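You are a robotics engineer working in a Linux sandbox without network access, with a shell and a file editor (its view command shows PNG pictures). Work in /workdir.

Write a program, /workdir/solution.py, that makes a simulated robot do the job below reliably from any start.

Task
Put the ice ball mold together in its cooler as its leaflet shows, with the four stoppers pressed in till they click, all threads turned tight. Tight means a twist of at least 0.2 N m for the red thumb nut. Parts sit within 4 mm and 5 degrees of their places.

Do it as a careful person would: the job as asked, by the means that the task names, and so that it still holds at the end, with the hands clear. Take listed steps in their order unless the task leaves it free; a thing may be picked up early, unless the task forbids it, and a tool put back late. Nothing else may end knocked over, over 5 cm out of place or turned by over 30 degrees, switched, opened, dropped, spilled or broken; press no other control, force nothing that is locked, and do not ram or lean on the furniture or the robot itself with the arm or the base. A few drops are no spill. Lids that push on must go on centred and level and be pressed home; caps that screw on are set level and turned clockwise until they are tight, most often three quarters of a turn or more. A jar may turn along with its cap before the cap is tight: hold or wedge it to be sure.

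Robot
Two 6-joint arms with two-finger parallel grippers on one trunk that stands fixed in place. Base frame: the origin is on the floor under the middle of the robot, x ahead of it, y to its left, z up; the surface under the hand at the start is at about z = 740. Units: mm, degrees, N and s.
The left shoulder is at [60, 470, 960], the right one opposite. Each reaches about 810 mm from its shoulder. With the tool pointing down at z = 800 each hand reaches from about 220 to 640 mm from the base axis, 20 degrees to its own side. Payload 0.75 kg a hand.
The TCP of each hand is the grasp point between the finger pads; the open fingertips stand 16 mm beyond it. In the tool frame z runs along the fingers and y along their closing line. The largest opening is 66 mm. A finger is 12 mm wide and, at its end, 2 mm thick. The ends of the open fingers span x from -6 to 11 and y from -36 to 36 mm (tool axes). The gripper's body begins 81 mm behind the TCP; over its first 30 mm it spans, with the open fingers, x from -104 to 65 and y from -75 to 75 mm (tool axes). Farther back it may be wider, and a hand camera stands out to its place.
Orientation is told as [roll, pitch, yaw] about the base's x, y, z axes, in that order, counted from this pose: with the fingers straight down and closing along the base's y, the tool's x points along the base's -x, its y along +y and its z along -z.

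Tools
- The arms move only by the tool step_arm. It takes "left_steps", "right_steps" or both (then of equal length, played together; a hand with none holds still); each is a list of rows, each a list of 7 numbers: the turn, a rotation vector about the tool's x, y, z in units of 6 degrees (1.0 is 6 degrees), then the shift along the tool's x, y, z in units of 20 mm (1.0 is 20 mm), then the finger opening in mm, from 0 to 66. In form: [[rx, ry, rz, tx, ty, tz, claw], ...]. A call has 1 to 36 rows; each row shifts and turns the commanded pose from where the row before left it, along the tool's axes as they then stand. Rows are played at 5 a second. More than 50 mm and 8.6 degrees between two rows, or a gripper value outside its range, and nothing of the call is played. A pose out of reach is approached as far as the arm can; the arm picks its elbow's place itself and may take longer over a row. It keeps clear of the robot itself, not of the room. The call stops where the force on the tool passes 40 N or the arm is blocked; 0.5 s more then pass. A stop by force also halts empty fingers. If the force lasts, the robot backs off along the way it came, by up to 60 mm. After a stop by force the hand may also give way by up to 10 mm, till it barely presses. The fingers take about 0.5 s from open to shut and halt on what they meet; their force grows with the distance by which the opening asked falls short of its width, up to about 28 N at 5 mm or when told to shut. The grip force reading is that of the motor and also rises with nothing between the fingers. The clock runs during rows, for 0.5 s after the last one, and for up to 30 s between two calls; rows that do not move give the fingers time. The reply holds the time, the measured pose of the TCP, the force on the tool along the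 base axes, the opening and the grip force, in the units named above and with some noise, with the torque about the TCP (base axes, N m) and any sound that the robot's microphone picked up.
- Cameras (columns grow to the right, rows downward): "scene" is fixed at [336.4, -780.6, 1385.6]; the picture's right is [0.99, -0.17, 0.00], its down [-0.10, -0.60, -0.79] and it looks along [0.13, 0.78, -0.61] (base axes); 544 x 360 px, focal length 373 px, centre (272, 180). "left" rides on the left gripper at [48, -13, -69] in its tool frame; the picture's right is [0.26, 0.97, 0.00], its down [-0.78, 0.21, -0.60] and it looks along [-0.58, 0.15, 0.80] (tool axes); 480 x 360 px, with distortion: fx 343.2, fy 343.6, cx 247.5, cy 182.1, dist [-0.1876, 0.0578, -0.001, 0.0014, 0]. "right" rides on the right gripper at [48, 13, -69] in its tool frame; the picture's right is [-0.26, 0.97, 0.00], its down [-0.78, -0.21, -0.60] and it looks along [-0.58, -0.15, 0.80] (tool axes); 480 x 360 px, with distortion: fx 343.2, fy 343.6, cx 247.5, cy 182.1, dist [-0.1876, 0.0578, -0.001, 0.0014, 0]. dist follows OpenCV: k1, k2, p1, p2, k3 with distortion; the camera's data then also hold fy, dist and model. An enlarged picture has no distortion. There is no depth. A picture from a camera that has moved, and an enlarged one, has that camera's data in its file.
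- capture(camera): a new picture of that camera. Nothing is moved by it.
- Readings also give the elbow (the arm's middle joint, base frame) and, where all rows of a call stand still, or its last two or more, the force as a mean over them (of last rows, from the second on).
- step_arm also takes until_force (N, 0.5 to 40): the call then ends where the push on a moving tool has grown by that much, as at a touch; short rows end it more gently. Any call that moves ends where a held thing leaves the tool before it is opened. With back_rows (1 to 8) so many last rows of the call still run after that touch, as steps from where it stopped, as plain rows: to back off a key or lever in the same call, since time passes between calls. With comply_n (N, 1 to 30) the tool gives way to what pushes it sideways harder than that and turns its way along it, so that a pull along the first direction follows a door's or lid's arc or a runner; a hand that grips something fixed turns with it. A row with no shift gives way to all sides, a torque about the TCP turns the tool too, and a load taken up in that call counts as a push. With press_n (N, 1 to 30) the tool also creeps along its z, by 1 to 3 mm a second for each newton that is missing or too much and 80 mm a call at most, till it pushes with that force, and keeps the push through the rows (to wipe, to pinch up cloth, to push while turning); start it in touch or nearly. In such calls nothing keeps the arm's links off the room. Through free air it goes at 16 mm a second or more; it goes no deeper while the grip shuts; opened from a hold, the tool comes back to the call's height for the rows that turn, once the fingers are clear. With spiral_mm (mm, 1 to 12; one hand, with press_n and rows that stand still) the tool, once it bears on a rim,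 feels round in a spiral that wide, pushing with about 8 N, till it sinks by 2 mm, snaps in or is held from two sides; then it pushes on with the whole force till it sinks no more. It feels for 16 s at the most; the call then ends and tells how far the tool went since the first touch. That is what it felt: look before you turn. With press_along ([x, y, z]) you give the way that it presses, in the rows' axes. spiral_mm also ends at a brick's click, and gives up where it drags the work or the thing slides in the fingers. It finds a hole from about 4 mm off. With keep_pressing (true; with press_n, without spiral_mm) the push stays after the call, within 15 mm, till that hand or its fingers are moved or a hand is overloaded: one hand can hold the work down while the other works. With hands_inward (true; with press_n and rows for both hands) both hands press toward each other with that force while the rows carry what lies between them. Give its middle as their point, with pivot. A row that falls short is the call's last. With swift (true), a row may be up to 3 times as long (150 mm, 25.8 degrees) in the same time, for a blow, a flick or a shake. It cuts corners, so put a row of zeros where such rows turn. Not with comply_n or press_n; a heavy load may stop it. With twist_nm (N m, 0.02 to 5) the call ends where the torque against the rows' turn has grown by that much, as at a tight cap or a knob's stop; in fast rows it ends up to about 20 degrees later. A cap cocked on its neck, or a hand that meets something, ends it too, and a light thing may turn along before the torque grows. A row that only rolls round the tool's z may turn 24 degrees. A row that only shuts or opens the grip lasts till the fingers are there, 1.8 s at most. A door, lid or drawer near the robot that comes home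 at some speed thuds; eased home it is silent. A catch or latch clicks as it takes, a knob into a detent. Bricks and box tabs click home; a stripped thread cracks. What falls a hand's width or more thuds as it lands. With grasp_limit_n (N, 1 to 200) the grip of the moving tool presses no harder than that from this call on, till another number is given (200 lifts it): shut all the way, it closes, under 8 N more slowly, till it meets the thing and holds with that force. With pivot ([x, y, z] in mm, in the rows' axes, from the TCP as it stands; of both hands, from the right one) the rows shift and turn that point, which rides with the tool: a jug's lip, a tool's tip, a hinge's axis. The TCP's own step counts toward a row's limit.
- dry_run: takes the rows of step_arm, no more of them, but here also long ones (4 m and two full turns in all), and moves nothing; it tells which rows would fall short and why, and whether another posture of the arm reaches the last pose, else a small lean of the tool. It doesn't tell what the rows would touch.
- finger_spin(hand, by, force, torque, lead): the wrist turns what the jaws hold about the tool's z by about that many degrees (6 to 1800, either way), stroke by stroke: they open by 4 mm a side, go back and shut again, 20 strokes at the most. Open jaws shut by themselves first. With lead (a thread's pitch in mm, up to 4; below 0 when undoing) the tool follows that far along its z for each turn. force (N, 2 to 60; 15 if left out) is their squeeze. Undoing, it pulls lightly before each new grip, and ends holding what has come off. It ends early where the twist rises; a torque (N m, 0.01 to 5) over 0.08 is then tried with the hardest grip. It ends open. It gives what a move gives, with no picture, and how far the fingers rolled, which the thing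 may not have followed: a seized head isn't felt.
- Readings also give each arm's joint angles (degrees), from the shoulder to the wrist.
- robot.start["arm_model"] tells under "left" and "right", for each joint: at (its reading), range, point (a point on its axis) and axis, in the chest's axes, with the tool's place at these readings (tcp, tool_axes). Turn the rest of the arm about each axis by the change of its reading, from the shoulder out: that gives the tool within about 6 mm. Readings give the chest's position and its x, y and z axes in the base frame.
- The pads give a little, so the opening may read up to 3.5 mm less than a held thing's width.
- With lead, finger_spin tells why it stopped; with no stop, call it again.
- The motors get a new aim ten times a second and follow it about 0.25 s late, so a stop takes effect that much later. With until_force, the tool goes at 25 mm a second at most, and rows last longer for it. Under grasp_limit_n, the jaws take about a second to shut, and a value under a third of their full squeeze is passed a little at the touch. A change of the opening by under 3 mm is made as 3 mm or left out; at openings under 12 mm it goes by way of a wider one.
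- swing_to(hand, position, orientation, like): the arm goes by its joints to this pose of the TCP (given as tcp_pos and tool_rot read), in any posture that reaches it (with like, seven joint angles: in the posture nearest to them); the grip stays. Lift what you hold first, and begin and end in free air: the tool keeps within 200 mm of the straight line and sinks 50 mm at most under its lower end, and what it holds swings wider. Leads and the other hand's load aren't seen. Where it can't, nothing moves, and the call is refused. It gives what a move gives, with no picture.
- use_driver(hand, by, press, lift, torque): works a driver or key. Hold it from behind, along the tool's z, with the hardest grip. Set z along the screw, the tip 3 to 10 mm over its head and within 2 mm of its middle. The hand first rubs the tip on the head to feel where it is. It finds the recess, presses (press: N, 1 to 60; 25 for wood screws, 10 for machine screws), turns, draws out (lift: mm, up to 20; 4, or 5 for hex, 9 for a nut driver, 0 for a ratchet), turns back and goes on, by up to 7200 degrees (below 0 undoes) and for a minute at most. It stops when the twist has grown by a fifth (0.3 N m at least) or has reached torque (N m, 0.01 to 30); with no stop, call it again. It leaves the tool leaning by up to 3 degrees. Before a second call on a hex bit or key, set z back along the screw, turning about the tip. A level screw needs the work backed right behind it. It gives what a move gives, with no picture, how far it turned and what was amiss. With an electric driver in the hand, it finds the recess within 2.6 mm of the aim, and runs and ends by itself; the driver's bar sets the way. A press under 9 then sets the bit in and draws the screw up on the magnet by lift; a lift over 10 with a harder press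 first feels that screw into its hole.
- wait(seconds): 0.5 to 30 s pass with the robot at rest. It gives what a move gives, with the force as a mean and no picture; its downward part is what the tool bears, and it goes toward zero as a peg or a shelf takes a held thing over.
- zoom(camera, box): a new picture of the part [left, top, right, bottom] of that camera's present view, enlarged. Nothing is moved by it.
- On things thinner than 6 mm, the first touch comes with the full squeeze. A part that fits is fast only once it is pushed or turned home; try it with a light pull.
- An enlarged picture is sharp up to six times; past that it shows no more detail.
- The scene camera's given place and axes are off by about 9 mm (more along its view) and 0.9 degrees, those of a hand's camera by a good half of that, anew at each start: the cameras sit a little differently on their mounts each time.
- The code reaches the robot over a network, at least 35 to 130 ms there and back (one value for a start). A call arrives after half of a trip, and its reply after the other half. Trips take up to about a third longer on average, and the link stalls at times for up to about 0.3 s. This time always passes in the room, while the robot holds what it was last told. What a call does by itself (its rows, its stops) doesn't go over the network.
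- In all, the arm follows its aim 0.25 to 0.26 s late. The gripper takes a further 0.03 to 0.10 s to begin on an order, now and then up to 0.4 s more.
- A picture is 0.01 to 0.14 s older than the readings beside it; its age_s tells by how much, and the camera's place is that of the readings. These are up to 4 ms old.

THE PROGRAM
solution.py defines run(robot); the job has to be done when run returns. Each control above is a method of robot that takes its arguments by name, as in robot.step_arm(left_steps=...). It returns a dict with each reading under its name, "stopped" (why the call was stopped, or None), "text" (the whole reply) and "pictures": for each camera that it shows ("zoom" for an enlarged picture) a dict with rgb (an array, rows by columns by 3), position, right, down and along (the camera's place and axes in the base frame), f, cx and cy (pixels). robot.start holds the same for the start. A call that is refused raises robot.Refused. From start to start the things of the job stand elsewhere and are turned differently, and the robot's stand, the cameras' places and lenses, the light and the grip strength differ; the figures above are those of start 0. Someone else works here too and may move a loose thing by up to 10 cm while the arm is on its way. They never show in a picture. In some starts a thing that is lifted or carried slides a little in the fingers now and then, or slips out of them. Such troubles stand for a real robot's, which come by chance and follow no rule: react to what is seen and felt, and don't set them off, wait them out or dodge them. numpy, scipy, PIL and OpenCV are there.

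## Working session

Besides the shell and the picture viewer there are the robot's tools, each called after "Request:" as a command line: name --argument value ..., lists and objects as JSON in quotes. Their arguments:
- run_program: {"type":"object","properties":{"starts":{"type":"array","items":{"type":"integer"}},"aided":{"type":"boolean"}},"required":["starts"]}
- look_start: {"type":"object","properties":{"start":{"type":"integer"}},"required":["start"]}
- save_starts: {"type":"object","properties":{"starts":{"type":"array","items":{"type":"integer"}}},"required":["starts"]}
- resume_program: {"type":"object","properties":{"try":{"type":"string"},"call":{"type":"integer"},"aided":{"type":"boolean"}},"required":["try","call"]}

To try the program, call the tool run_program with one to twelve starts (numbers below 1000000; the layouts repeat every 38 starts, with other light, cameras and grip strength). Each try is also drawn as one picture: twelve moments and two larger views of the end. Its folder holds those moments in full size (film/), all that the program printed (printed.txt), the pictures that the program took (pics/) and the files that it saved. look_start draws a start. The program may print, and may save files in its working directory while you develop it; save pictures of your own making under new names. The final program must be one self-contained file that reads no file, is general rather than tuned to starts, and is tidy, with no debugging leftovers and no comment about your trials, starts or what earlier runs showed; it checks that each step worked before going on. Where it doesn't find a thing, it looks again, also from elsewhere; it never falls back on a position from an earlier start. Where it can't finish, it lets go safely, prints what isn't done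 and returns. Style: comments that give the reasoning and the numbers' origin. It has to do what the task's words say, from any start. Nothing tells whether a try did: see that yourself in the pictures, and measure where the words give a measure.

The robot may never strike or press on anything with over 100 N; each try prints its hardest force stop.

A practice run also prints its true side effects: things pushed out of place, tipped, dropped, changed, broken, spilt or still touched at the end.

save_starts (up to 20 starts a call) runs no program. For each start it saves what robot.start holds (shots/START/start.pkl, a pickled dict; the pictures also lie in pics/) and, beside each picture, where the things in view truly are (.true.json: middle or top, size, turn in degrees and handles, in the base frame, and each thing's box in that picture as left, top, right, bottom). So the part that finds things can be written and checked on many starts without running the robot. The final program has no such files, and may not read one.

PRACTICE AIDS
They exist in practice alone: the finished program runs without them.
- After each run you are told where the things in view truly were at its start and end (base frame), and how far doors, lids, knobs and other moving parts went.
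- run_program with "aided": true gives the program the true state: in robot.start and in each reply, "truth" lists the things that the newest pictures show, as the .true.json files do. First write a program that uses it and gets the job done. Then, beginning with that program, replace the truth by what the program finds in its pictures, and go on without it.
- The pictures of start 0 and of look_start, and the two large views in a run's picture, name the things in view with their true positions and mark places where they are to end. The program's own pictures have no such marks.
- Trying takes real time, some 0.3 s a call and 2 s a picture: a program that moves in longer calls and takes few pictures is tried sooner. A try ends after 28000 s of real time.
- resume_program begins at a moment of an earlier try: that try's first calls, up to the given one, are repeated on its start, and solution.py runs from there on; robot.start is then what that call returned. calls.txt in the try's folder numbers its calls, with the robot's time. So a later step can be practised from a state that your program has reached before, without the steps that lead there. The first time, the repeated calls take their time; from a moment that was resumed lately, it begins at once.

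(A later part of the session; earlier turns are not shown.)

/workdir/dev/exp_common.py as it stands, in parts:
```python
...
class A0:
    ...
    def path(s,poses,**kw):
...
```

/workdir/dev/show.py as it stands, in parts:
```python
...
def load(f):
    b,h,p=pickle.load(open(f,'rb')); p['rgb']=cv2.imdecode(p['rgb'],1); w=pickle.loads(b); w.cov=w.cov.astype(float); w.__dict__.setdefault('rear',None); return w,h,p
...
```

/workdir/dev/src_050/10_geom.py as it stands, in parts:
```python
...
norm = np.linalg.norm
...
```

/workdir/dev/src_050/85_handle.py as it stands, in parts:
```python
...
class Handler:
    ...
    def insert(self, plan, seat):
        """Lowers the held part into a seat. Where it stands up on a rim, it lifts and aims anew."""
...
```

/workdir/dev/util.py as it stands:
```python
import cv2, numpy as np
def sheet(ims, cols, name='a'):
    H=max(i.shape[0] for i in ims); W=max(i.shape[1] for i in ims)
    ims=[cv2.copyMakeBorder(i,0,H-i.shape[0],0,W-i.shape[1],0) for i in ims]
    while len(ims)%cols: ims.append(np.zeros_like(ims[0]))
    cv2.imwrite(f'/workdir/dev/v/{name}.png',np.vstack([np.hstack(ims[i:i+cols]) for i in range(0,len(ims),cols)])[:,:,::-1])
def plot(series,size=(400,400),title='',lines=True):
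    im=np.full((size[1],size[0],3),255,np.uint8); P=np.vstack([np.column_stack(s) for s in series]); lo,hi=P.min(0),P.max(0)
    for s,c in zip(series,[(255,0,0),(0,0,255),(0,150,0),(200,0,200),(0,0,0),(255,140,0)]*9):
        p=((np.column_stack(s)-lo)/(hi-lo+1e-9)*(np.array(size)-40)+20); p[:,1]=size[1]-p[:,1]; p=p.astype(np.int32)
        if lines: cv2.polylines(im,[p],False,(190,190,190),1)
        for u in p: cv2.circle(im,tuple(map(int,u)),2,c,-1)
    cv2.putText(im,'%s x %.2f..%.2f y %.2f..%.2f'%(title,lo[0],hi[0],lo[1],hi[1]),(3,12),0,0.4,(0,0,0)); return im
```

Request:
run_program --starts '[375,376,377,381,384,387,393,398,403,410,411,417]'

```text
start 375: the program ran to its end; ended at 1537 s after 1114 calls; force stops 1, the hardest at 40 N; side effects: none; picture: runs/050_start375/film.png
truly, at the start (base frame, mm): mold cooler middle [505.0, -70.0, 768.0], turned -90.0 degrees; water pan middle [406.0, -253.0, 763.0], turned -90.0 degrees; mold carrier middle [570.0, -252.0, 789.0], turned -90.0 degrees; blue mold cup middle [425.0, 290.0, 766.0], turned -90.0 degrees; white mold dome middle [505.0, 290.0, 770.0], turned -90.0 degrees; blue mold cup middle [425.0, 223.0, 766.0], turned -90.0 degrees; white mold dome middle [505.0, 223.0, 770.0], turned -90.0 degrees; blue mold cup middle [425.0, 156.0, 766.0], turned -90.0 degrees; white mold dome middle [505.0, 156.0, 770.0], turned -90.0 degrees; blue mold cup middle [425.0, 89.0, 766.0], turned -90.0 degrees; white mold dome middle [505.0, 89.0, 770.0], turned -90.0 degrees; clamp plate middle [388.0, -444.0, 761.0], turned -90.0 degrees; cooler hood middle [560.0, -442.0, 808.0], turned -90.0 degrees; orange stopper middle [561.0, 318.0, 756.0], turned -156.0 degrees; orange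 stopper middle [585.0, 260.0, 761.0], turned -90.0 degrees; orange stopper middle [585.0, 218.0, 761.0], turned -90.0 degrees
truly, at the end (base frame, mm): mold cooler middle [380.0, -43.0, 768.0], turned -90.0 degrees; blue mold cup middle [346.0, -8.0, 799.0], turned 94.0 degrees; white mold dome middle [413.0, -78.0, 832.0], turned 93.0 degrees; blue mold cup middle [345.0, -77.0, 799.0], turned 131.0 degrees; white mold dome middle [346.0, -9.0, 832.0], turned 28.0 degrees; blue mold cup middle [413.0, -78.0, 799.0], turned 89.0 degrees; white mold dome middle [414.0, -10.0, 832.0], turned -108.0 degrees; blue mold cup middle [414.0, -10.0, 799.0], turned -54.0 degrees; white mold dome middle [344.0, -77.0, 832.0], turned -119.0 degrees; cooler hood middle [379.0, -44.0, 848.0], turned 179.0 degrees; orange stopper middle [346.0, -9.0, 857.0], turned 55.0 degrees; orange stopper middle [344.0, -77.0, 857.0], turned -118.0 degrees; orange stopper middle [414.0, -10.0, 857.0], turned -121.0 degrees; orange stopper middle [413.0, -78.0, 857.0], turned -151.0 degrees; red thumb nut middle [381.0, 17.0, 854.0], turned 123.0 degrees; red thumb nut middle [378.0, -105.0, 854.0], turned 47.0 degrees
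The mold is together and the hood is on the cooler.

start 376: the program ran to its end; ended at 1534 s after 1059 calls; force stops 1, the hardest at 40 N; side effects: none; picture: runs/050_start376/film.png
truly, at the start (base frame, mm): mold cooler middle [473.0, -28.0, 768.0], turned -87.0 degrees; water pan middle [343.0, -248.0, 763.0], turned 88.0 degrees; mold carrier middle [563.0, -216.0, 789.0], turned -91.0 degrees; blue mold cup middle [365.0, 339.0, 766.0], turned -90.0 degrees; white mold dome middle [445.0, 338.0, 770.0], turned -90.0 degrees; blue mold cup middle [365.0, 272.0, 766.0], turned -90.0 degrees; white mold dome middle [445.0, 271.0, 770.0], turned -90.0 degrees; blue mold cup middle [365.0, 205.0, 766.0], turned -90.0 degrees; white mold dome middle [445.0, 204.0, 770.0], turned -90.0 degrees; blue mold cup middle [365.0, 138.0, 766.0], turned -90.0 degrees; white mold dome middle [445.0, 137.0, 770.0], turned -90.0 degrees; clamp plate middle [377.0, -404.0, 761.0], turned -91.0 degrees; cooler hood middle [549.0, -405.0, 808.0], turned -91.0 degrees; orange stopper middle [525.0, 350.0, 761.0], turned -90.0 degrees; orange stopper middle [525.0, 308.0, 761.0], turned -90.0 degrees; orange stopper middle [525.0, 266.0, 761.0], turned -90.0 degrees
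truly, at the end (base frame, mm): mold cooler middle [343.0, 6.0, 768.0], turned -91.0 degrees; blue mold cup middle [377.0, 39.0, 799.0], turned 74.0 degrees; white mold dome middle [309.0, 41.0, 832.0], turned 23.0 degrees; blue mold cup middle [307.0, -28.0, 799.0], turned -148.0 degrees; white mold dome middle [375.0, -28.0, 832.0], turned -137.0 degrees; blue mold cup middle [376.0, -28.0, 799.0], turned 58.0 degrees; white mold dome middle [377.0, 40.0, 832.0], turned -74.0 degrees; blue mold cup middle [309.0, 40.0, 799.0], turned -29.0 degrees; white mold dome middle [307.0, -28.0, 832.0], turned 152.0 degrees; cooler hood middle [344.0, 7.0, 848.0], turned 179.0 degrees; orange stopper middle [309.0, 41.0, 857.0], turned -48.0 degrees; orange stopper middle [307.0, -28.0, 857.0], turned -3.0 degrees; orange stopper middle [375.0, -28.0, 857.0], turned 102.0 degrees; orange stopper middle [377.0, 40.0, 857.0], turned 79.0 degrees; red thumb nut middle [344.0, 67.0, 854.0], turned -175.0 degrees; red thumb nut middle [341.0, -55.0, 854.0], turned -122.0 degrees
The mold is together and the hood is on the cooler.

start 377: the program ran to its end; ended at 1625 s after 1109 calls; force stops 0; side effects: none; picture: runs/050_start377/film.png
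truly, at the start (base frame, mm): mold cooler middle [405.0, -16.0, 768.0], turned -98.0 degrees; water pan middle [373.0, -225.0, 763.0], turned -90.0 degrees; mold carrier middle [537.0, -225.0, 789.0], turned -90.0 degrees; blue mold cup middle [375.0, 340.0, 766.0], turned -90.0 degrees; white mold dome middle [455.0, 340.0, 770.0], turned -90.0 degrees; blue mold cup middle [375.0, 273.0, 766.0], turned -90.0 degrees; white mold dome middle [455.0, 273.0, 770.0], turned -90.0 degrees; blue mold cup middle [375.0, 206.0, 766.0], turned -90.0 degrees; white mold dome middle [455.0, 206.0, 770.0], turned -90.0 degrees; blue mold cup middle [375.0, 139.0, 766.0], turned -90.0 degrees; white mold dome middle [455.0, 139.0, 770.0], turned -90.0 degrees; clamp plate middle [353.0, -415.0, 761.0], turned -90.0 degrees; cooler hood middle [525.0, -415.0, 808.0], turned -90.0 degrees; orange stopper middle [523.0, 404.0, 748.0], turned -99.0 degrees; orange stopper middle [535.0, 310.0, 761.0], turned -90.0 degrees; orange stopper middle [535.0, 268.0, 761.0], turned -90.0 degrees
truly, at the end (base frame, mm): mold cooler middle [348.0, 13.0, 768.0], turned -89.0 degrees; blue mold cup middle [314.0, -20.0, 799.0], turned -135.0 degrees; white mold dome middle [381.0, 48.0, 832.0], turned -31.0 degrees; blue mold cup middle [382.0, -21.0, 799.0], turned 55.0 degrees; white mold dome middle [314.0, -21.0, 832.0], turned -124.0 degrees; blue mold cup middle [381.0, 48.0, 799.0], turned -108.0 degrees; white mold dome middle [313.0, 47.0, 832.0], turned 81.0 degrees; blue mold cup middle [314.0, 47.0, 799.0], turned -33.0 degrees; white mold dome middle [381.0, -21.0, 832.0], turned 24.0 degrees; cooler hood middle [348.0, 13.0, 848.0], turned 91.0 degrees; orange stopper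 middle [381.0, 48.0, 857.0], turned -168.0 degrees; orange stopper middle [381.0, -21.0, 857.0], turned 103.0 degrees; orange stopper middle [314.0, -21.0, 858.0], turned -14.0 degrees; orange stopper middle [313.0, 47.0, 857.0], turned -19.0 degrees; red thumb nut middle [348.0, 74.0, 854.0], turned 35.0 degrees; red thumb nut middle [348.0, -48.0, 854.0], turned 84.0 degrees
The mold is together and the hood is on the cooler.

start 381: the program ran to its end; ended at 1376 s after 973 calls; force stops 0; side effects: none; picture: runs/050_start381/film.png
truly, at the start (base frame, mm): mold cooler middle [427.0, 87.0, 768.0], turned -89.0 degrees; water pan middle [386.0, -117.0, 763.0], turned -89.0 degrees; mold carrier middle [550.0, -114.0, 789.0], turned -89.0 degrees; blue mold cup middle [388.0, 430.0, 766.0], turned -89.0 degrees; white mold dome middle [468.0, 431.0, 770.0], turned -89.0 degrees; blue mold cup middle [389.0, 363.0, 766.0], turned -89.0 degrees; white mold dome middle [469.0, 364.0, 770.0], turned -89.0 degrees; blue mold cup middle [390.0, 296.0, 766.0], turned -89.0 degrees; white mold dome middle [470.0, 297.0, 770.0], turned -89.0 degrees; blue mold cup middle [392.0, 229.0, 766.0], turned -89.0 degrees; white mold dome middle [472.0, 230.0, 770.0], turned -89.0 degrees; clamp plate middle [369.0, -307.0, 761.0], turned -89.0 degrees; cooler hood middle [541.0, -304.0, 808.0], turned -89.0 degrees; orange stopper middle [548.0, 444.0, 761.0], turned -89.0 degrees; orange stopper middle [549.0, 402.0, 761.0], turned -89.0 degrees; orange stopper middle [549.0, 360.0, 761.0], turned -89.0 degrees
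truly, at the end (base frame, mm): mold cooler middle [333.0, 67.0, 768.0], turned -88.0 degrees; blue mold cup middle [300.0, 33.0, 799.0], turned -42.0 degrees; white mold dome middle [300.0, 33.0, 832.0], turned -42.0 degrees; blue mold cup middle [368.0, 35.0, 799.0], turned 149.0 degrees; white mold dome middle [298.0, 101.0, 832.0], turned -3.0 degrees; blue mold cup middle [298.0, 101.0, 799.0], turned 98.0 degrees; white mold dome middle [366.0, 103.0, 832.0], turned -79.0 degrees; white mold dome middle [367.0, 36.0, 832.0], turned 34.0 degrees; cooler hood middle [332.0, 66.0, 848.0], turned -88.0 degrees; orange stopper middle [298.0, 101.0, 858.0], turned 5.0 degrees; orange stopper middle [366.0, 103.0, 857.0], turned -59.0 degrees; orange stopper middle [300.0, 33.0, 858.0], turned 62.0 degrees; orange stopper middle [367.0, 36.0, 857.0], turned 62.0 degrees; red thumb nut middle [331.0, 129.0, 854.0], turned -155.0 degrees; red thumb nut middle [334.0, 7.0, 854.0], turned -134.0 degrees; folded green t-shirt middle [439.0, -579.0, 769.0], turned -89.0 degrees
The mold is together and the hood is on the cooler.

start 384: the program ran to its end; ended at 1660 s after 1190 calls; force stops 1, the hardest at 40 N; side effects: none; picture: runs/050_start384/film.png
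truly, at the start (base frame, mm): mold cooler middle [527.0, 16.0, 768.0], turned -89.0 degrees; water pan middle [475.0, -173.0, 763.0], turned -90.0 degrees; mold carrier middle [639.0, -172.0, 789.0], turned -90.0 degrees; blue mold cup middle [452.0, 375.0, 766.0], turned -88.0 degrees; white mold dome middle [532.0, 378.0, 770.0], turned -88.0 degrees; blue mold cup middle [454.0, 308.0, 766.0], turned -88.0 degrees; white mold dome middle [534.0, 311.0, 770.0], turned -88.0 degrees; blue mold cup middle [457.0, 241.0, 766.0], turned -88.0 degrees; white mold dome middle [537.0, 244.0, 770.0], turned -88.0 degrees; blue mold cup middle [460.0, 174.0, 766.0], turned -88.0 degrees; white mold dome middle [540.0, 177.0, 770.0], turned -88.0 degrees; clamp plate middle [456.0, -363.0, 761.0], turned -90.0 degrees; cooler hood middle [628.0, -362.0, 808.0], turned -90.0 degrees; orange stopper middle [637.0, 445.0, 748.0], turned 91.0 degrees; orange stopper middle [613.0, 352.0, 761.0], turned -88.0 degrees; orange stopper middle [583.0, 335.0, 756.0], turned 107.0 degrees
truly, at the end (base frame, mm): mold cooler middle [430.0, 18.0, 768.0], turned -90.0 degrees; water pan middle [431.0, 19.0, 765.0], turned 90.0 degrees; blue mold cup middle [465.0, 51.0, 799.0], turned -159.0 degrees; white mold dome middle [396.0, 53.0, 832.0], turned -94.0 degrees; blue mold cup middle [395.0, -16.0, 799.0], turned 89.0 degrees; white mold dome middle [466.0, 51.0, 832.0], turned -125.0 degrees; blue mold cup middle [464.0, -16.0, 799.0], turned 82.0 degrees; white mold dome middle [395.0, -16.0, 832.0], turned -109.0 degrees; blue mold cup middle [396.0, 52.0, 799.0], turned 57.0 degrees; white mold dome middle [465.0, -16.0, 832.0], turned -131.0 degrees; cooler hood middle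 [431.0, 19.0, 848.0], turned -90.0 degrees; orange stopper middle [396.0, 53.0, 858.0], turned 64.0 degrees; orange stopper middle [465.0, -16.0, 857.0], turned -142.0 degrees; orange stopper middle [466.0, 51.0, 857.0], turned -155.0 degrees; orange stopper middle [395.0, -16.0, 858.0], turned -73.0 degrees; red thumb nut middle [431.0, 79.0, 854.0], turned 9.0 degrees
The mold is together and the hood is on the cooler.

start 387: the program ran to its end; ended at 1826 s after 1141 calls; force stops 0; side effects: none; picture: runs/050_start387/film.png
truly, at the start (base frame, mm): mold cooler middle [531.0, 29.0, 768.0], turned 170.0 degrees; water pan middle [382.0, -170.0, 763.0], turned -90.0 degrees; mold carrier middle [546.0, -170.0, 789.0], turned -90.0 degrees; blue mold cup middle [369.0, 389.0, 766.0], turned -93.0 degrees; white mold dome middle [449.0, 385.0, 770.0], turned -93.0 degrees; blue mold cup middle [366.0, 322.0, 766.0], turned -93.0 degrees; white mold dome middle [446.0, 318.0, 770.0], turned -93.0 degrees; blue mold cup middle [371.0, 235.0, 766.0], turned 173.0 degrees; white mold dome middle [443.0, 251.0, 770.0], turned -93.0 degrees; blue mold cup middle [349.0, 144.0, 763.0], turned -45.0 degrees; white mold dome middle [440.0, 184.0, 770.0], turned -93.0 degrees; clamp plate middle [361.0, -360.0, 761.0], turned -90.0 degrees; cooler hood middle [533.0, -360.0, 808.0], turned -90.0 degrees; orange stopper middle [575.0, 426.0, 748.0], turned -162.0 degrees; orange stopper middle [528.0, 352.0, 761.0], turned -93.0 degrees; orange stopper middle [511.0, 302.0, 756.0], turned -87.0 degrees
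truly, at the end (base frame, mm): mold cooler middle [339.0, 15.0, 768.0], turned -179.0 degrees; blue mold cup middle [372.0, 49.0, 799.0], turned -20.0 degrees; white mold dome middle [373.0, -19.0, 832.0], turned 3.0 degrees; blue mold cup middle [305.0, -20.0, 799.0], turned 146.0 degrees; white mold dome middle [305.0, 50.0, 832.0], turned 99.0 degrees; white mold dome middle [305.0, -20.0, 832.0], turned -22.0 degrees; white mold dome middle [372.0, 49.0, 832.0], turned -135.0 degrees; cooler hood middle [339.0, 16.0, 848.0], turned 91.0 degrees; orange stopper middle [305.0, -20.0, 858.0], turned 42.0 degrees; orange stopper middle [373.0, -19.0, 858.0], turned 148.0 degrees; orange stopper middle [305.0, 50.0, 857.0], turned 5.0 degrees; orange stopper middle [372.0, 49.0, 858.0], turned 41.0 degrees; red thumb nut middle [338.0, 76.0, 854.0], turned 154.0 degrees; folded green t-shirt middle [439.0, -629.0, 769.0], turned -89.0 degrees; folded green t-shirt middle [456.0, -624.0, 749.0], turned -91.0 degrees; mold board middle [446.0, 285.0, 749.0], turned -93.0 degrees
The mold is together and the hood is on the cooler.

start 393: the program ran to its end; ended at 1631 s after 1144 calls; force stops 1, the hardest at 40 N; side effects: none; picture: runs/050_start393/film.png
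truly, at the start (base frame, mm): mold cooler middle [629.0, 83.0, 768.0], turned 12.0 degrees; water pan middle [479.0, -120.0, 763.0], turned -89.0 degrees; mold carrier middle [643.0, -117.0, 789.0], turned -89.0 degrees; blue mold cup middle [475.0, 440.0, 766.0], turned -90.0 degrees; white mold dome middle [555.0, 440.0, 770.0], turned -90.0 degrees; blue mold cup middle [475.0, 373.0, 766.0], turned -90.0 degrees; white mold dome middle [555.0, 373.0, 770.0], turned -90.0 degrees; blue mold cup middle [475.0, 306.0, 766.0], turned -90.0 degrees; white mold dome middle [555.0, 306.0, 770.0], turned -90.0 degrees; blue mold cup middle [475.0, 239.0, 766.0], turned -90.0 degrees; white mold dome middle [555.0, 239.0, 770.0], turned -90.0 degrees; clamp plate middle [441.0, -298.0, 761.0], turned -169.0 degrees; cooler hood middle [617.0, -291.0, 808.0], turned -89.0 degrees; orange stopper middle [603.0, 513.0, 748.0], turned -51.0 degrees; orange stopper middle [608.0, 240.0, 756.0], turned 68.0 degrees; orange stopper middle [635.0, 368.0, 761.0], turned -90.0 degrees
truly, at the end (base frame, mm): mold cooler middle [431.0, 84.0, 768.0], turned 2.0 degrees; blue mold cup middle [397.0, 50.0, 799.0], turned 93.0 degrees; white mold dome middle [465.0, 119.0, 832.0], turned -82.0 degrees; blue mold cup middle [466.0, 51.0, 799.0], turned 57.0 degrees; white mold dome middle [466.0, 50.0, 832.0], turned -151.0 degrees; blue mold cup middle [397.0, 118.0, 799.0], turned 99.0 degrees; white mold dome middle [397.0, 50.0, 832.0], turned -180.0 degrees; blue mold cup middle [465.0, 119.0, 799.0], turned 132.0 degrees; white mold dome middle [396.0, 118.0, 832.0], turned 37.0 degrees; cooler hood middle [430.0, 83.0, 848.0], turned -88.0 degrees; orange stopper middle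 [465.0, 119.0, 858.0], turned -76.0 degrees; orange stopper middle [396.0, 118.0, 857.0], turned -131.0 degrees; orange stopper middle [397.0, 50.0, 857.0], turned -123.0 degrees; orange stopper middle [466.0, 50.0, 858.0], turned -120.0 degrees; red thumb nut middle [429.0, 145.0, 854.0], turned 137.0 degrees; red thumb nut middle [432.0, 23.0, 854.0], turned 50.0 degrees
The mold is together and the hood is on the cooler.

start 398: the program ran to its end; ended at 1459 s after 1021 calls; force stops 0; side effects: none; picture: runs/050_start398/film.png
truly, at the start (base frame, mm): mold cooler middle [443.0, 139.0, 768.0], turned -102.0 degrees; water pan middle [352.0, -60.0, 763.0], turned -90.0 degrees; mold carrier middle [516.0, -58.0, 789.0], turned -90.0 degrees; blue mold cup middle [375.0, 490.0, 766.0], turned -90.0 degrees; white mold dome middle [455.0, 490.0, 770.0], turned -90.0 degrees; blue mold cup middle [375.0, 423.0, 766.0], turned -90.0 degrees; white mold dome middle [455.0, 423.0, 770.0], turned -90.0 degrees; blue mold cup middle [375.0, 356.0, 766.0], turned -90.0 degrees; white mold dome middle [455.0, 356.0, 770.0], turned -90.0 degrees; blue mold cup middle [375.0, 289.0, 766.0], turned -90.0 degrees; white mold dome middle [455.0, 289.0, 770.0], turned -90.0 degrees; clamp plate middle [333.0, -250.0, 761.0], turned -90.0 degrees; cooler hood middle [505.0, -249.0, 808.0], turned -90.0 degrees; orange stopper middle [574.0, 556.0, 748.0], turned -132.0 degrees; orange stopper middle [535.0, 460.0, 761.0], turned -90.0 degrees; orange stopper middle [535.0, 418.0, 761.0], turned -90.0 degrees
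truly, at the end (base frame, mm): mold cooler middle [335.0, 125.0, 768.0], turned -88.0 degrees; blue mold cup middle [300.0, 90.0, 799.0], turned -43.0 degrees; white mold dome middle [300.0, 90.0, 832.0], turned -11.0 degrees; blue mold cup middle [369.0, 92.0, 799.0], turned 150.0 degrees; white mold dome middle [368.0, 159.0, 832.0], turned -74.0 degrees; blue mold cup middle [368.0, 159.0, 799.0], turned 74.0 degrees; white mold dome middle [300.0, 159.0, 832.0], turned 150.0 degrees; blue mold cup middle [299.0, 159.0, 799.0], turned 86.0 degrees; white mold dome middle [369.0, 93.0, 832.0], turned -41.0 degrees; cooler hood middle [335.0, 125.0, 848.0], turned -88.0 degrees; orange stopper middle [300.0, 159.0, 857.0], turned 12.0 degrees; orange stopper middle [368.0, 160.0, 857.0], turned -177.0 degrees; orange stopper middle [300.0, 90.0, 858.0], turned 79.0 degrees; orange stopper middle [369.0, 93.0, 857.0], turned 78.0 degrees; red thumb nut middle [336.0, 64.0, 854.0], turned 80.0 degrees; red thumb nut middle [333.0, 186.0, 854.0], turned 48.0 degrees
The mold is together and the hood is on the cooler.

start 403: the program ran to its end; ended at 1571 s after 1102 calls; force stops 0; side effects: none; picture: runs/050_start403/film.png
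truly, at the start (base frame, mm): mold cooler middle [526.0, 31.0, 768.0], turned 167.0 degrees; water pan middle [423.0, -175.0, 763.0], turned -90.0 degrees; mold carrier middle [587.0, -175.0, 789.0], turned -90.0 degrees; blue mold cup middle [425.0, 390.0, 766.0], turned -90.0 degrees; white mold dome middle [505.0, 390.0, 770.0], turned -90.0 degrees; blue mold cup middle [425.0, 323.0, 766.0], turned -90.0 degrees; white mold dome middle [505.0, 323.0, 770.0], turned -90.0 degrees; blue mold cup middle [425.0, 256.0, 766.0], turned -90.0 degrees; white mold dome middle [505.0, 256.0, 770.0], turned -90.0 degrees; blue mold cup middle [425.0, 189.0, 766.0], turned -90.0 degrees; white mold dome middle [505.0, 189.0, 770.0], turned -90.0 degrees; clamp plate middle [403.0, -365.0, 761.0], turned -90.0 degrees; cooler hood middle [575.0, -365.0, 808.0], turned -90.0 degrees; orange stopper middle [583.0, 421.0, 756.0], turned 75.0 degrees; orange stopper middle [585.0, 360.0, 761.0], turned -90.0 degrees; orange stopper middle [593.0, 297.0, 756.0], turned 143.0 degrees
truly, at the end (base frame, mm): mold cooler middle [391.0, 18.0, 768.0], turned -180.0 degrees; mold carrier middle [391.0, 18.0, 821.0], turned -90.0 degrees; blue mold cup middle [357.0, 53.0, 799.0], turned 63.0 degrees; white mold dome middle [425.0, 53.0, 832.0], turned 127.0 degrees; blue mold cup middle [425.0, 53.0, 799.0], turned -102.0 degrees; white mold dome middle [357.0, -16.0, 832.0], turned -125.0 degrees; blue mold cup middle [425.0, -15.0, 799.0], turned 60.0 degrees; white mold dome middle [356.0, 54.0, 832.0], turned 77.0 degrees; blue mold cup middle [357.0, -15.0, 799.0], turned -60.0 degrees; white mold dome middle [425.0, -15.0, 832.0], turned -119.0 degrees; cooler hood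 middle [391.0, 18.0, 848.0], turned -90.0 degrees; orange stopper middle [425.0, 53.0, 857.0], turned 48.0 degrees; orange stopper middle [357.0, -16.0, 857.0], turned -138.0 degrees; orange stopper middle [356.0, 54.0, 857.0], turned 19.0 degrees; orange stopper middle [425.0, -15.0, 857.0], turned -80.0 degrees; red thumb nut middle [392.0, 79.0, 854.0], turned -6.0 degrees
The mold is together and the hood is on the cooler.

start 410: the program ran to its end; ended at 1534 s after 1091 calls; force stops 0; side effects: none; picture: runs/050_start410/film.png
truly, at the start (base frame, mm): mold cooler middle [463.0, 82.0, 768.0], turned -103.0 degrees; water pan middle [415.0, -119.0, 763.0], turned -90.0 degrees; mold carrier middle [579.0, -119.0, 789.0], turned -90.0 degrees; blue mold cup middle [425.0, 440.0, 766.0], turned -90.0 degrees; white mold dome middle [505.0, 440.0, 770.0], turned -90.0 degrees; blue mold cup middle [425.0, 373.0, 766.0], turned -90.0 degrees; white mold dome middle [505.0, 373.0, 770.0], turned -90.0 degrees; blue mold cup middle [425.0, 306.0, 766.0], turned -90.0 degrees; white mold dome middle [505.0, 306.0, 770.0], turned -90.0 degrees; blue mold cup middle [425.0, 239.0, 766.0], turned -90.0 degrees; white mold dome middle [505.0, 239.0, 770.0], turned -90.0 degrees; clamp plate middle [395.0, -309.0, 761.0], turned -90.0 degrees; cooler hood middle [567.0, -309.0, 808.0], turned -90.0 degrees; orange stopper middle [634.0, 478.0, 748.0], turned 109.0 degrees; orange stopper middle [585.0, 410.0, 761.0], turned -90.0 degrees; orange stopper middle [637.0, 192.0, 748.0], turned -60.0 degrees
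truly, at the end (base frame, mm): mold cooler middle [381.0, 77.0, 768.0], turned -89.0 degrees; blue mold cup middle [347.0, 43.0, 799.0], turned -148.0 degrees; white mold dome middle [347.0, 112.0, 832.0], turned -37.0 degrees; blue mold cup middle [347.0, 112.0, 799.0], turned 74.0 degrees; white mold dome middle [415.0, 112.0, 832.0], turned -152.0 degrees; blue mold cup middle [416.0, 43.0, 799.0], turned 149.0 degrees; white mold dome middle [415.0, 44.0, 832.0], turned -74.0 degrees; blue mold cup middle [415.0, 112.0, 799.0], turned -137.0 degrees; white mold dome middle [347.0, 44.0, 832.0], turned 18.0 degrees; cooler hood middle [381.0, 76.0, 848.0], turned -89.0 degrees; orange stopper middle [415.0, 112.0, 857.0], turned 18.0 degrees; orange stopper middle [347.0, 44.0, 857.0], turned -90.0 degrees; orange stopper middle [415.0, 44.0, 858.0], turned 46.0 degrees; red thumb nut middle [381.0, 138.0, 854.0], turned 100.0 degrees; red thumb nut middle [381.0, 16.0, 854.0], turned 7.0 degrees; folded green t-shirt middle [489.0, -579.0, 769.0], turned -89.0 degrees
The mold is together and the hood is on the cooler.

start 411: the program ran to its end; ended at 1593 s after 1135 calls; force stops 0; side effects: none; picture: runs/050_start411/film.png
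truly, at the start (base frame, mm): mold cooler middle [592.0, 110.0, 768.0], turned 5.0 degrees; water pan middle [394.0, -41.0, 763.0], turned -158.0 degrees; mold carrier middle [587.0, -75.0, 789.0], turned -90.0 degrees; blue mold cup middle [425.0, 490.0, 766.0], turned -90.0 degrees; white mold dome middle [505.0, 490.0, 770.0], turned -90.0 degrees; blue mold cup middle [425.0, 423.0, 766.0], turned -90.0 degrees; white mold dome middle [505.0, 423.0, 770.0], turned -90.0 degrees; blue mold cup middle [425.0, 356.0, 766.0], turned -90.0 degrees; white mold dome middle [505.0, 356.0, 770.0], turned -90.0 degrees; blue mold cup middle [392.0, 270.0, 766.0], turned -65.0 degrees; white mold dome middle [517.0, 242.0, 768.0], turned -102.0 degrees; clamp plate middle [403.0, -265.0, 761.0], turned -90.0 degrees; cooler hood middle [575.0, -265.0, 808.0], turned -90.0 degrees; orange stopper middle [637.0, 529.0, 748.0], turned -57.0 degrees; orange stopper middle [585.0, 460.0, 761.0], turned -90.0 degrees; orange stopper middle [585.0, 418.0, 761.0], turned -90.0 degrees
truly, at the end (base frame, mm): mold cooler middle [384.0, 112.0, 768.0], turned 2.0 degrees; blue mold cup middle [417.0, 148.0, 799.0], turned -42.0 degrees; white mold dome middle [417.0, 148.0, 832.0], turned 76.0 degrees; blue mold cup middle [349.0, 145.0, 799.0], turned 57.0 degrees; white mold dome middle [418.0, 80.0, 832.0], turned -133.0 degrees; blue mold cup middle [349.0, 78.0, 799.0], turned 150.0 degrees; white mold dome middle [349.0, 79.0, 832.0], turned -27.0 degrees; blue mold cup middle [418.0, 80.0, 799.0], turned -174.0 degrees; white mold dome middle [349.0, 146.0, 832.0], turned 174.0 degrees; cooler hood middle [383.0, 111.0, 848.0], turned -88.0 degrees; orange stopper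 middle [349.0, 146.0, 857.0], turned 12.0 degrees; orange stopper middle [349.0, 79.0, 857.0], turned 133.0 degrees; orange stopper middle [417.0, 148.0, 858.0], turned 64.0 degrees; orange stopper middle [418.0, 80.0, 858.0], turned -13.0 degrees; red thumb nut middle [382.0, 173.0, 854.0], turned 118.0 degrees; red thumb nut middle [384.0, 51.0, 854.0], turned -83.0 degrees
The mold is together and the hood is on the cooler.

start 417: the program ran to its end; ended at 1748 s after 1221 calls; force stops 1, the hardest at 40 N; side effects: none; picture: runs/050_start417/film.png
truly, at the start (base frame, mm): mold cooler middle [440.0, -25.0, 768.0], turned -175.0 degrees; water pan middle [376.0, -227.0, 763.0], turned -11.0 degrees; mold carrier middle [577.0, -217.0, 789.0], turned -89.0 degrees; blue mold cup middle [425.0, 340.0, 766.0], turned -90.0 degrees; white mold dome middle [505.0, 340.0, 770.0], turned -90.0 degrees; blue mold cup middle [425.0, 273.0, 766.0], turned -90.0 degrees; white mold dome middle [505.0, 273.0, 770.0], turned -90.0 degrees; blue mold cup middle [425.0, 206.0, 766.0], turned -90.0 degrees; white mold dome middle [505.0, 206.0, 770.0], turned -90.0 degrees; blue mold cup middle [425.0, 139.0, 766.0], turned -90.0 degrees; white mold dome middle [505.0, 139.0, 770.0], turned -90.0 degrees; clamp plate middle [396.0, -411.0, 761.0], turned -89.0 degrees; cooler hood middle [568.0, -407.0, 808.0], turned -89.0 degrees; orange stopper middle [566.0, 325.0, 756.0], turned 118.0 degrees; orange stopper middle [604.0, 278.0, 756.0], turned 154.0 degrees; orange stopper middle [585.0, 226.0, 761.0], turned -90.0 degrees
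truly, at the end (base frame, mm): mold cooler middle [383.0, 3.0, 768.0], turned 179.0 degrees; blue mold cup middle [348.0, -31.0, 799.0], turned 134.0 degrees; white mold dome middle [419.0, 35.0, 832.0], turned 113.0 degrees; blue mold cup middle [419.0, 35.0, 799.0], turned -159.0 degrees; white mold dome middle [349.0, -30.0, 832.0], turned -139.0 degrees; blue mold cup middle [417.0, -33.0, 799.0], turned 75.0 degrees; white mold dome middle [350.0, 37.0, 832.0], turned -69.0 degrees; blue mold cup middle [350.0, 37.0, 799.0], turned -48.0 degrees; white mold dome middle [417.0, -33.0, 832.0], turned -116.0 degrees; cooler hood middle [382.0, 2.0, 848.0], turned -1.0 degrees; orange stopper middle [419.0, 35.0, 858.0], turned 141.0 degrees; orange stopper middle [350.0, 37.0, 857.0], turned -142.0 degrees; orange stopper middle [417.0, -33.0, 858.0], turned -125.0 degrees; red thumb nut middle [385.0, 64.0, 854.0], turned 37.0 degrees; red thumb nut middle [382.0, -58.0, 854.0], turned 99.0 degrees; cooler parts board middle [496.0, -319.0, 744.0], turned -89.0 degrees
The mold is together and the hood is on the cooler.
```

```bash
cd /workdir/dev && cmp ../solution.py final_050.py && cmp ../solution.py ../runs/050_start375/solution.py && echo same; ls ../runs/050_start375 ../runs/050_start375/pics | head -14; ls ../runs/050_start375/pics | wc -l; for d in ../runs/050_*; do echo $d $(cut -d' ' -f4- $d/calls.txt | sort | uniq -c | tr '\n' ';' | tr -s ' ' | cut -c1-200); done; cat pv.py
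```

```text
same
../runs/050_start375:
calls.txt
film
film.png
pics
printed.txt
solution.py

../runs/050_start375/pics:
000_left.json
000_left.png
000_right.json
000_right.png
000_scene.json
598
../runs/050_start375 814 step_arm; 4 swing_to; 296 zoom;
../runs/050_start376 772 step_arm; 4 swing_to; 283 zoom;
../runs/050_start377 798 step_arm; 5 swing_to; 306 zoom;
../runs/050_start381 688 step_arm; 3 swing_to; 282 zoom;
../runs/050_start384 882 step_arm; 5 swing_to; 303 zoom;
../runs/050_start387 808 step_arm; 3 swing_to; 330 zoom;
../runs/050_start393 838 step_arm; 4 swing_to; 302 zoom;
../runs/050_start398 730 step_arm; 3 swing_to; 288 zoom;
../runs/050_start403 800 step_arm; 3 swing_to; 299 zoom;
../runs/050_start410 786 step_arm; 4 swing_to; 301 zoom;
../runs/050_start411 832 step_arm; 4 swing_to; 299 zoom;
../runs/050_start417 887 step_arm; 7 swing_to; 327 zoom;
# pv.py RUN START a b [cols] : the program's own pictures
import sys,glob,cv2,numpy as np,json
from util import sheet
d='/workdir/runs/%03d_start%s/pics/'%(int(sys.argv[1]),sys.argv[2]); ims=[]
for f in sorted(glob.glob(d+'*_zoom.png'),key=lambda f:int(f.split('/')[-1].split('_')[0])):
    n=int(f.split('/')[-1].split('_')[0])
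    if int(sys.argv[3])<=n<=int(sys.argv[4]):
        im=cv2.resize(cv2.imread(f)[...,::-1],(400,300)); cv2.putText(im,str(n),(3,14),0,.5,(255,255,0)); ims.append(im)
        j=json.load(open(f[:-4]+'.json')); print(n,j.get('position'),j.get('along'))
sheet(ims,int(sys.argv[5]) if len(sys.argv)>5 else 5)
```

```bash
cd /workdir/dev && cat > /tmp/t.py <<'E'
import sys,glob,cv2,numpy as np,json
sys.path.insert(0,'/workdir/dev')
from util import sheet
C={375:(380,-43),376:(343,6),377:(348,13),381:(333,67),384:(430,18),387:(339,15),393:(431,84),398:(335,125),403:(391,18),410:(381,77),411:(384,112),417:(383,3)}
ims=[]
for s in C:
    fs=sorted(glob.glob('/workdir/runs/050_start%d/pics/*_zoom.png'%s),key=lambda f:int(f.split('/')[-1].split('_')[0]))
    best=(-1,None)
    for f in fs[-30:]:
        j=json.load(open(f[:-4]+'.json')); im=cv2.imread(f)[...,::-1]
        R=np.array([j['right'],j['down'],j['along']]); n=0
        for dx,dy in [(34,34),(34,-34),(-34,34),(-34,-34),(0,61),(0,-61)]:
            p=R@(np.array([C[s][0]+dx,C[s][1]+dy,860])-j['position']); u=j['f']*p[:2]/p[2]+(j['cx'],j['cy'])
            n+=(0<u[0]<480 and 0<u[1]<360)
        r=im.astype(int); sat=((r[...,0]-r[...,2]>90)&(r[...,0]-r[...,1]>60)).astype(np.uint8)
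        k=cv2.connectedComponentsWithStats(sat)[2][1:,4]
        sc=min(n,(k>40).sum())
        if sc>best[0]: best=(sc,im.copy())
    im=cv2.resize(best[1],(400,300)); cv2.putText(im,str(s),(3,14),0,.5,(255,255,0)); ims.append(im)
sheet(ims,4)
E
python3 /tmp/t.py
```

```text
(no output)
```

View /workdir/dev/v/a.png

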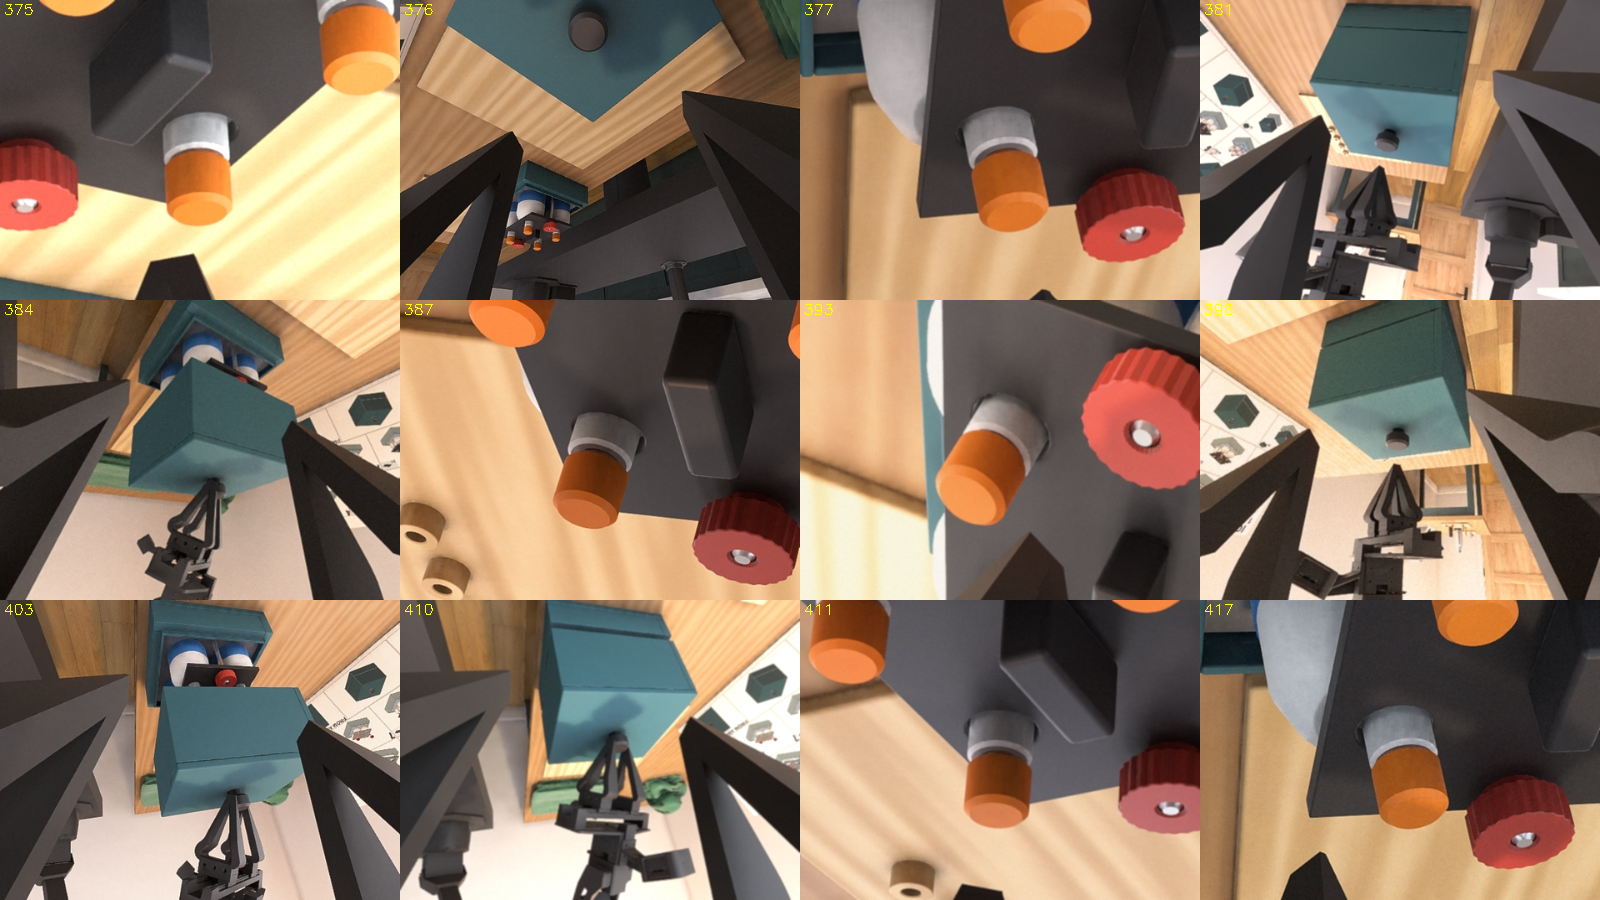

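```bash
cd /workdir/dev && cat > /tmp/t.py <<'E'
import sys,glob,cv2,numpy as np,json
sys.path.insert(0,'/workdir/dev')
from util import sheet
P={384:(430,-43,858),387:(340,-46,858),403:(391,-43,858),410:(347,112,860),417:(349,-30,860)}
rows=[[],[],[]]
for s in P:
    fs=sorted(glob.glob('/workdir/runs/050_start%d/pics/*_zoom.png'%s),key=lambda f:int(f.split('/')[-1].split('_')[0]))
    c=[]
    for f in fs[-130:]:
        j=json.load(open(f[:-4]+'.json'))
        R=np.array([j['right'],j['down'],j['along']]); p=R@(np.array(P[s])-j['position']); u=j['f']*p[:2]/p[2]+(j['cx'],j['cy'])
        if j['f']>600 and np.linalg.norm(u-(240,180))*p[2]/j['f']<24: c.append(f)
    for r,f in zip(rows,[c[-1],c[-2],sorted(glob.glob('/workdir/runs/050_start%d/film/*'%s))[10]]):
        im=cv2.resize(cv2.imread(f)[...,::-1],(360,270)); cv2.putText(im,str(s)+' '+f.split('/')[-1],(3,14),0,.5,(255,255,0)); r.append(im)
sheet(sum(rows,[]),5)
E
python3 /tmp/t.py
```

```text
(no output)
```

View /workdir/dev/v/a.png

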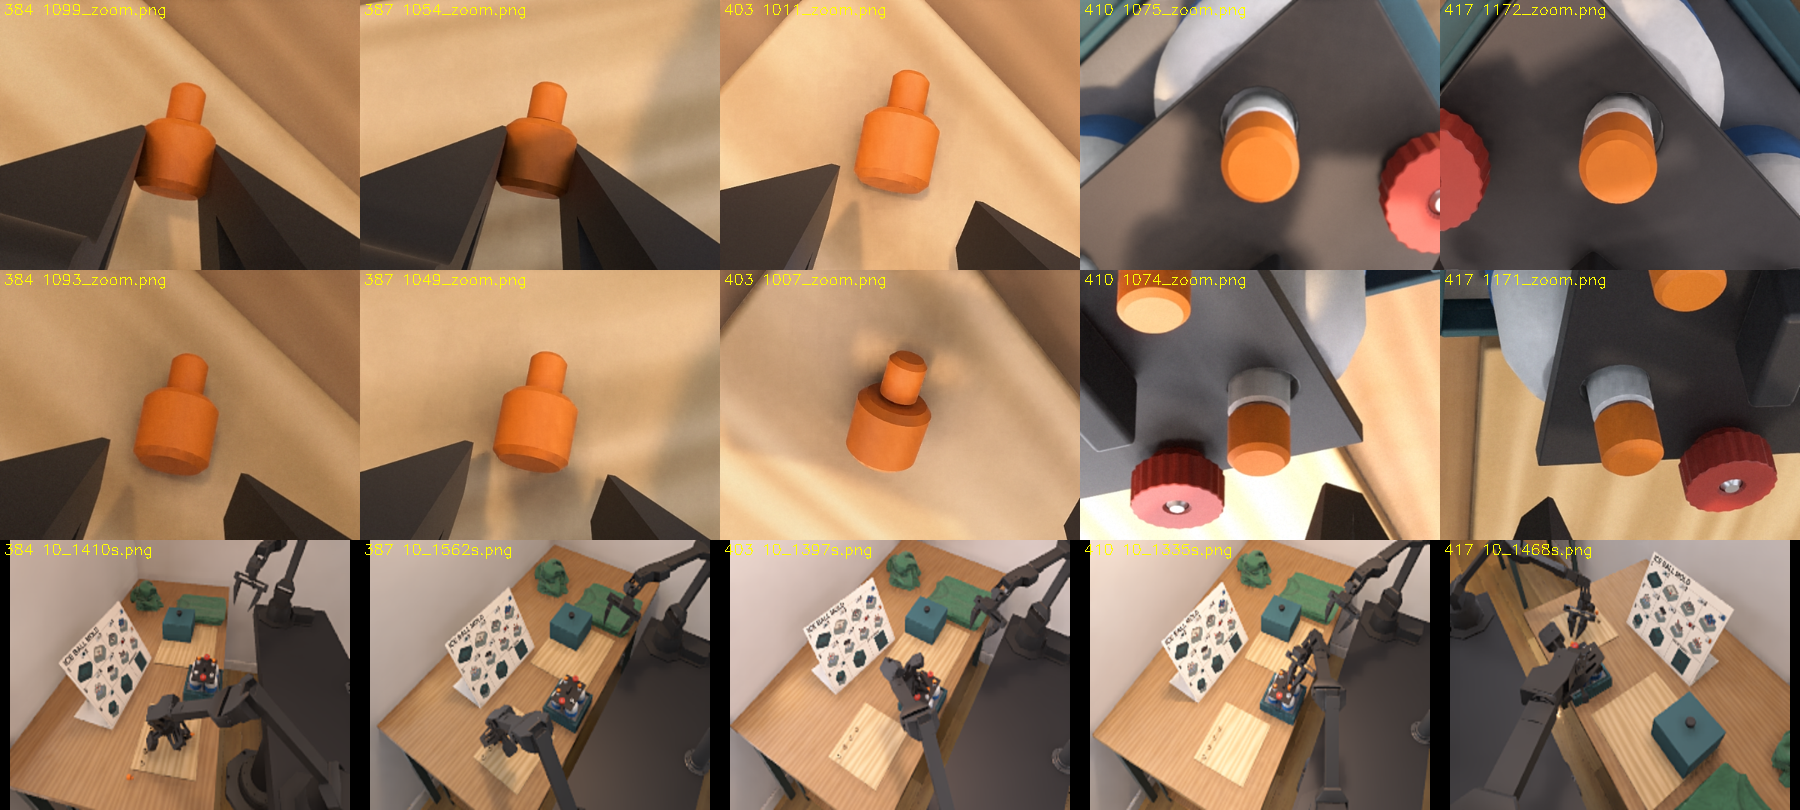

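```bash
cd /workdir/dev && cat > /tmp/t.py <<'E'
import sys,glob,cv2,numpy as np,json
sys.path.insert(0,'/workdir/dev')
from util import sheet
P={384:(430,-43,858),387:(340,-46,858),403:(391,-43,858)}
rows=[[],[]]
num=lambda f:int(f.split('/')[-1].split('_')[0])
for s in P:
    fs=sorted(glob.glob('/workdir/runs/050_start%d/pics/*_zoom.png'%s),key=num)
    c=[]
    for f in fs[-170:]:
        j=json.load(open(f[:-4]+'.json'))
        R=np.array([j['right'],j['down'],j['along']]); p=R@(np.array(P[s])-j['position']); u=j['f']*p[:2]/p[2]+(j['cx'],j['cy'])
        m=cv2.imread(f)[150:210,210:270].reshape(-1,3).mean(0)
        if p[2]>0 and j['f']>600 and np.linalg.norm(u-(240,180))*p[2]/j['f']<45 and m[2]>1.5*m[1] and m[0]>0.8*m[1]: c.append(f)
    for r,f in zip(rows,[c[-1],c[-2]]):
        im=cv2.resize(cv2.imread(f)[...,::-1],(360,270)); cv2.putText(im,str(s)+' '+f.split('/')[-1],(3,14),0,.5,(255,255,0)); r.append(im)
sheet(sum(rows,[]),3)
E
python3 /tmp/t.py; for d in ../runs/050_*; do echo ${d##*start} total $(wc -l < $d/calls.txt) swings $(grep swing_to $d/calls.txt | cut -d' ' -f1 | tr '\n' ' '); done; echo; for r in 047 049; do echo $r; cat ../runs/${r}_*/log.txt | grep -oE "SETBACK.*|'heard': '[a-z ,]*'" | sed -E 's/[0-9.]+ N.*//' | cut -c1-70 | sort | uniq -c; done
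```

```text
375 total 1114 swings 2 5 84 1112
376 total 1059 swings 2 5 84 1058
377 total 1109 swings 2 5 80 419 438
381 total 973 swings 2 5 82
384 total 1190 swings 2 5 83 849 1189
387 total 1141 swings 2 5 82
393 total 1144 swings 2 5 83 1143
398 total 1021 swings 2 5 82
403 total 1102 swings 2 5 84
410 total 1091 swings 2 5 87 1073
411 total 1135 swings 2 5 111 1116
417 total 1221 swings 2 5 94 111 405 422 1125

047
     44 'heard': 'snap'
     10 SETBACK the cup isn't where it was
      1 SETBACK the dome isn't where it was
      1 SETBACK the fingers didn't close on the dome
      1 SETBACK the thumb nut isn't where it was
049
     48 'heard': 'snap'
      1 SETBACK the cooler isn't where it was
      1 SETBACK the cup isn't where it was
      1 SETBACK the dome isn't where it was
      1 SETBACK the fingers don't get down beside the stopper
      1 SETBACK the water pan doesn't sit in its place
```

View /workdir/dev/v/a.png

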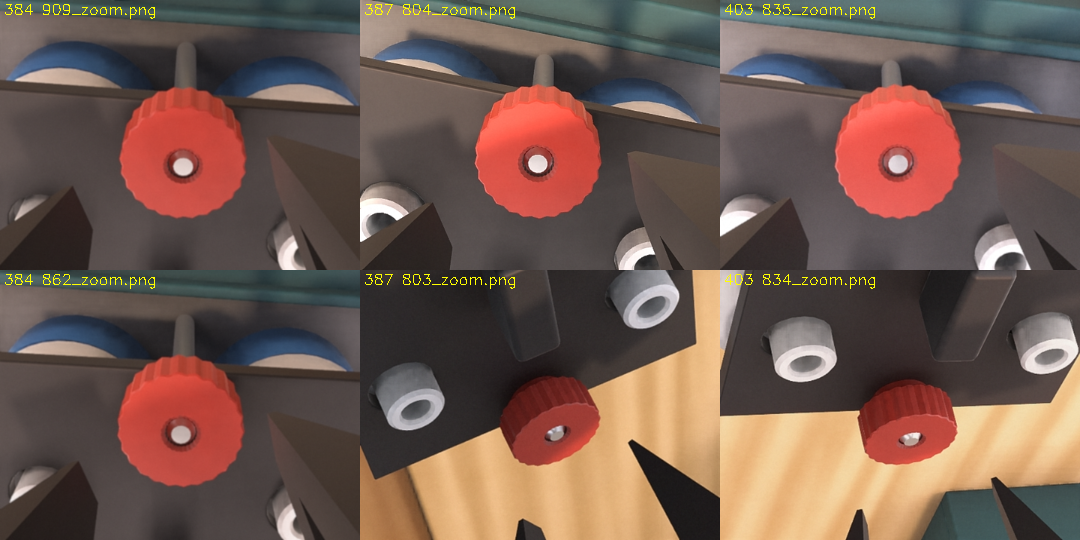

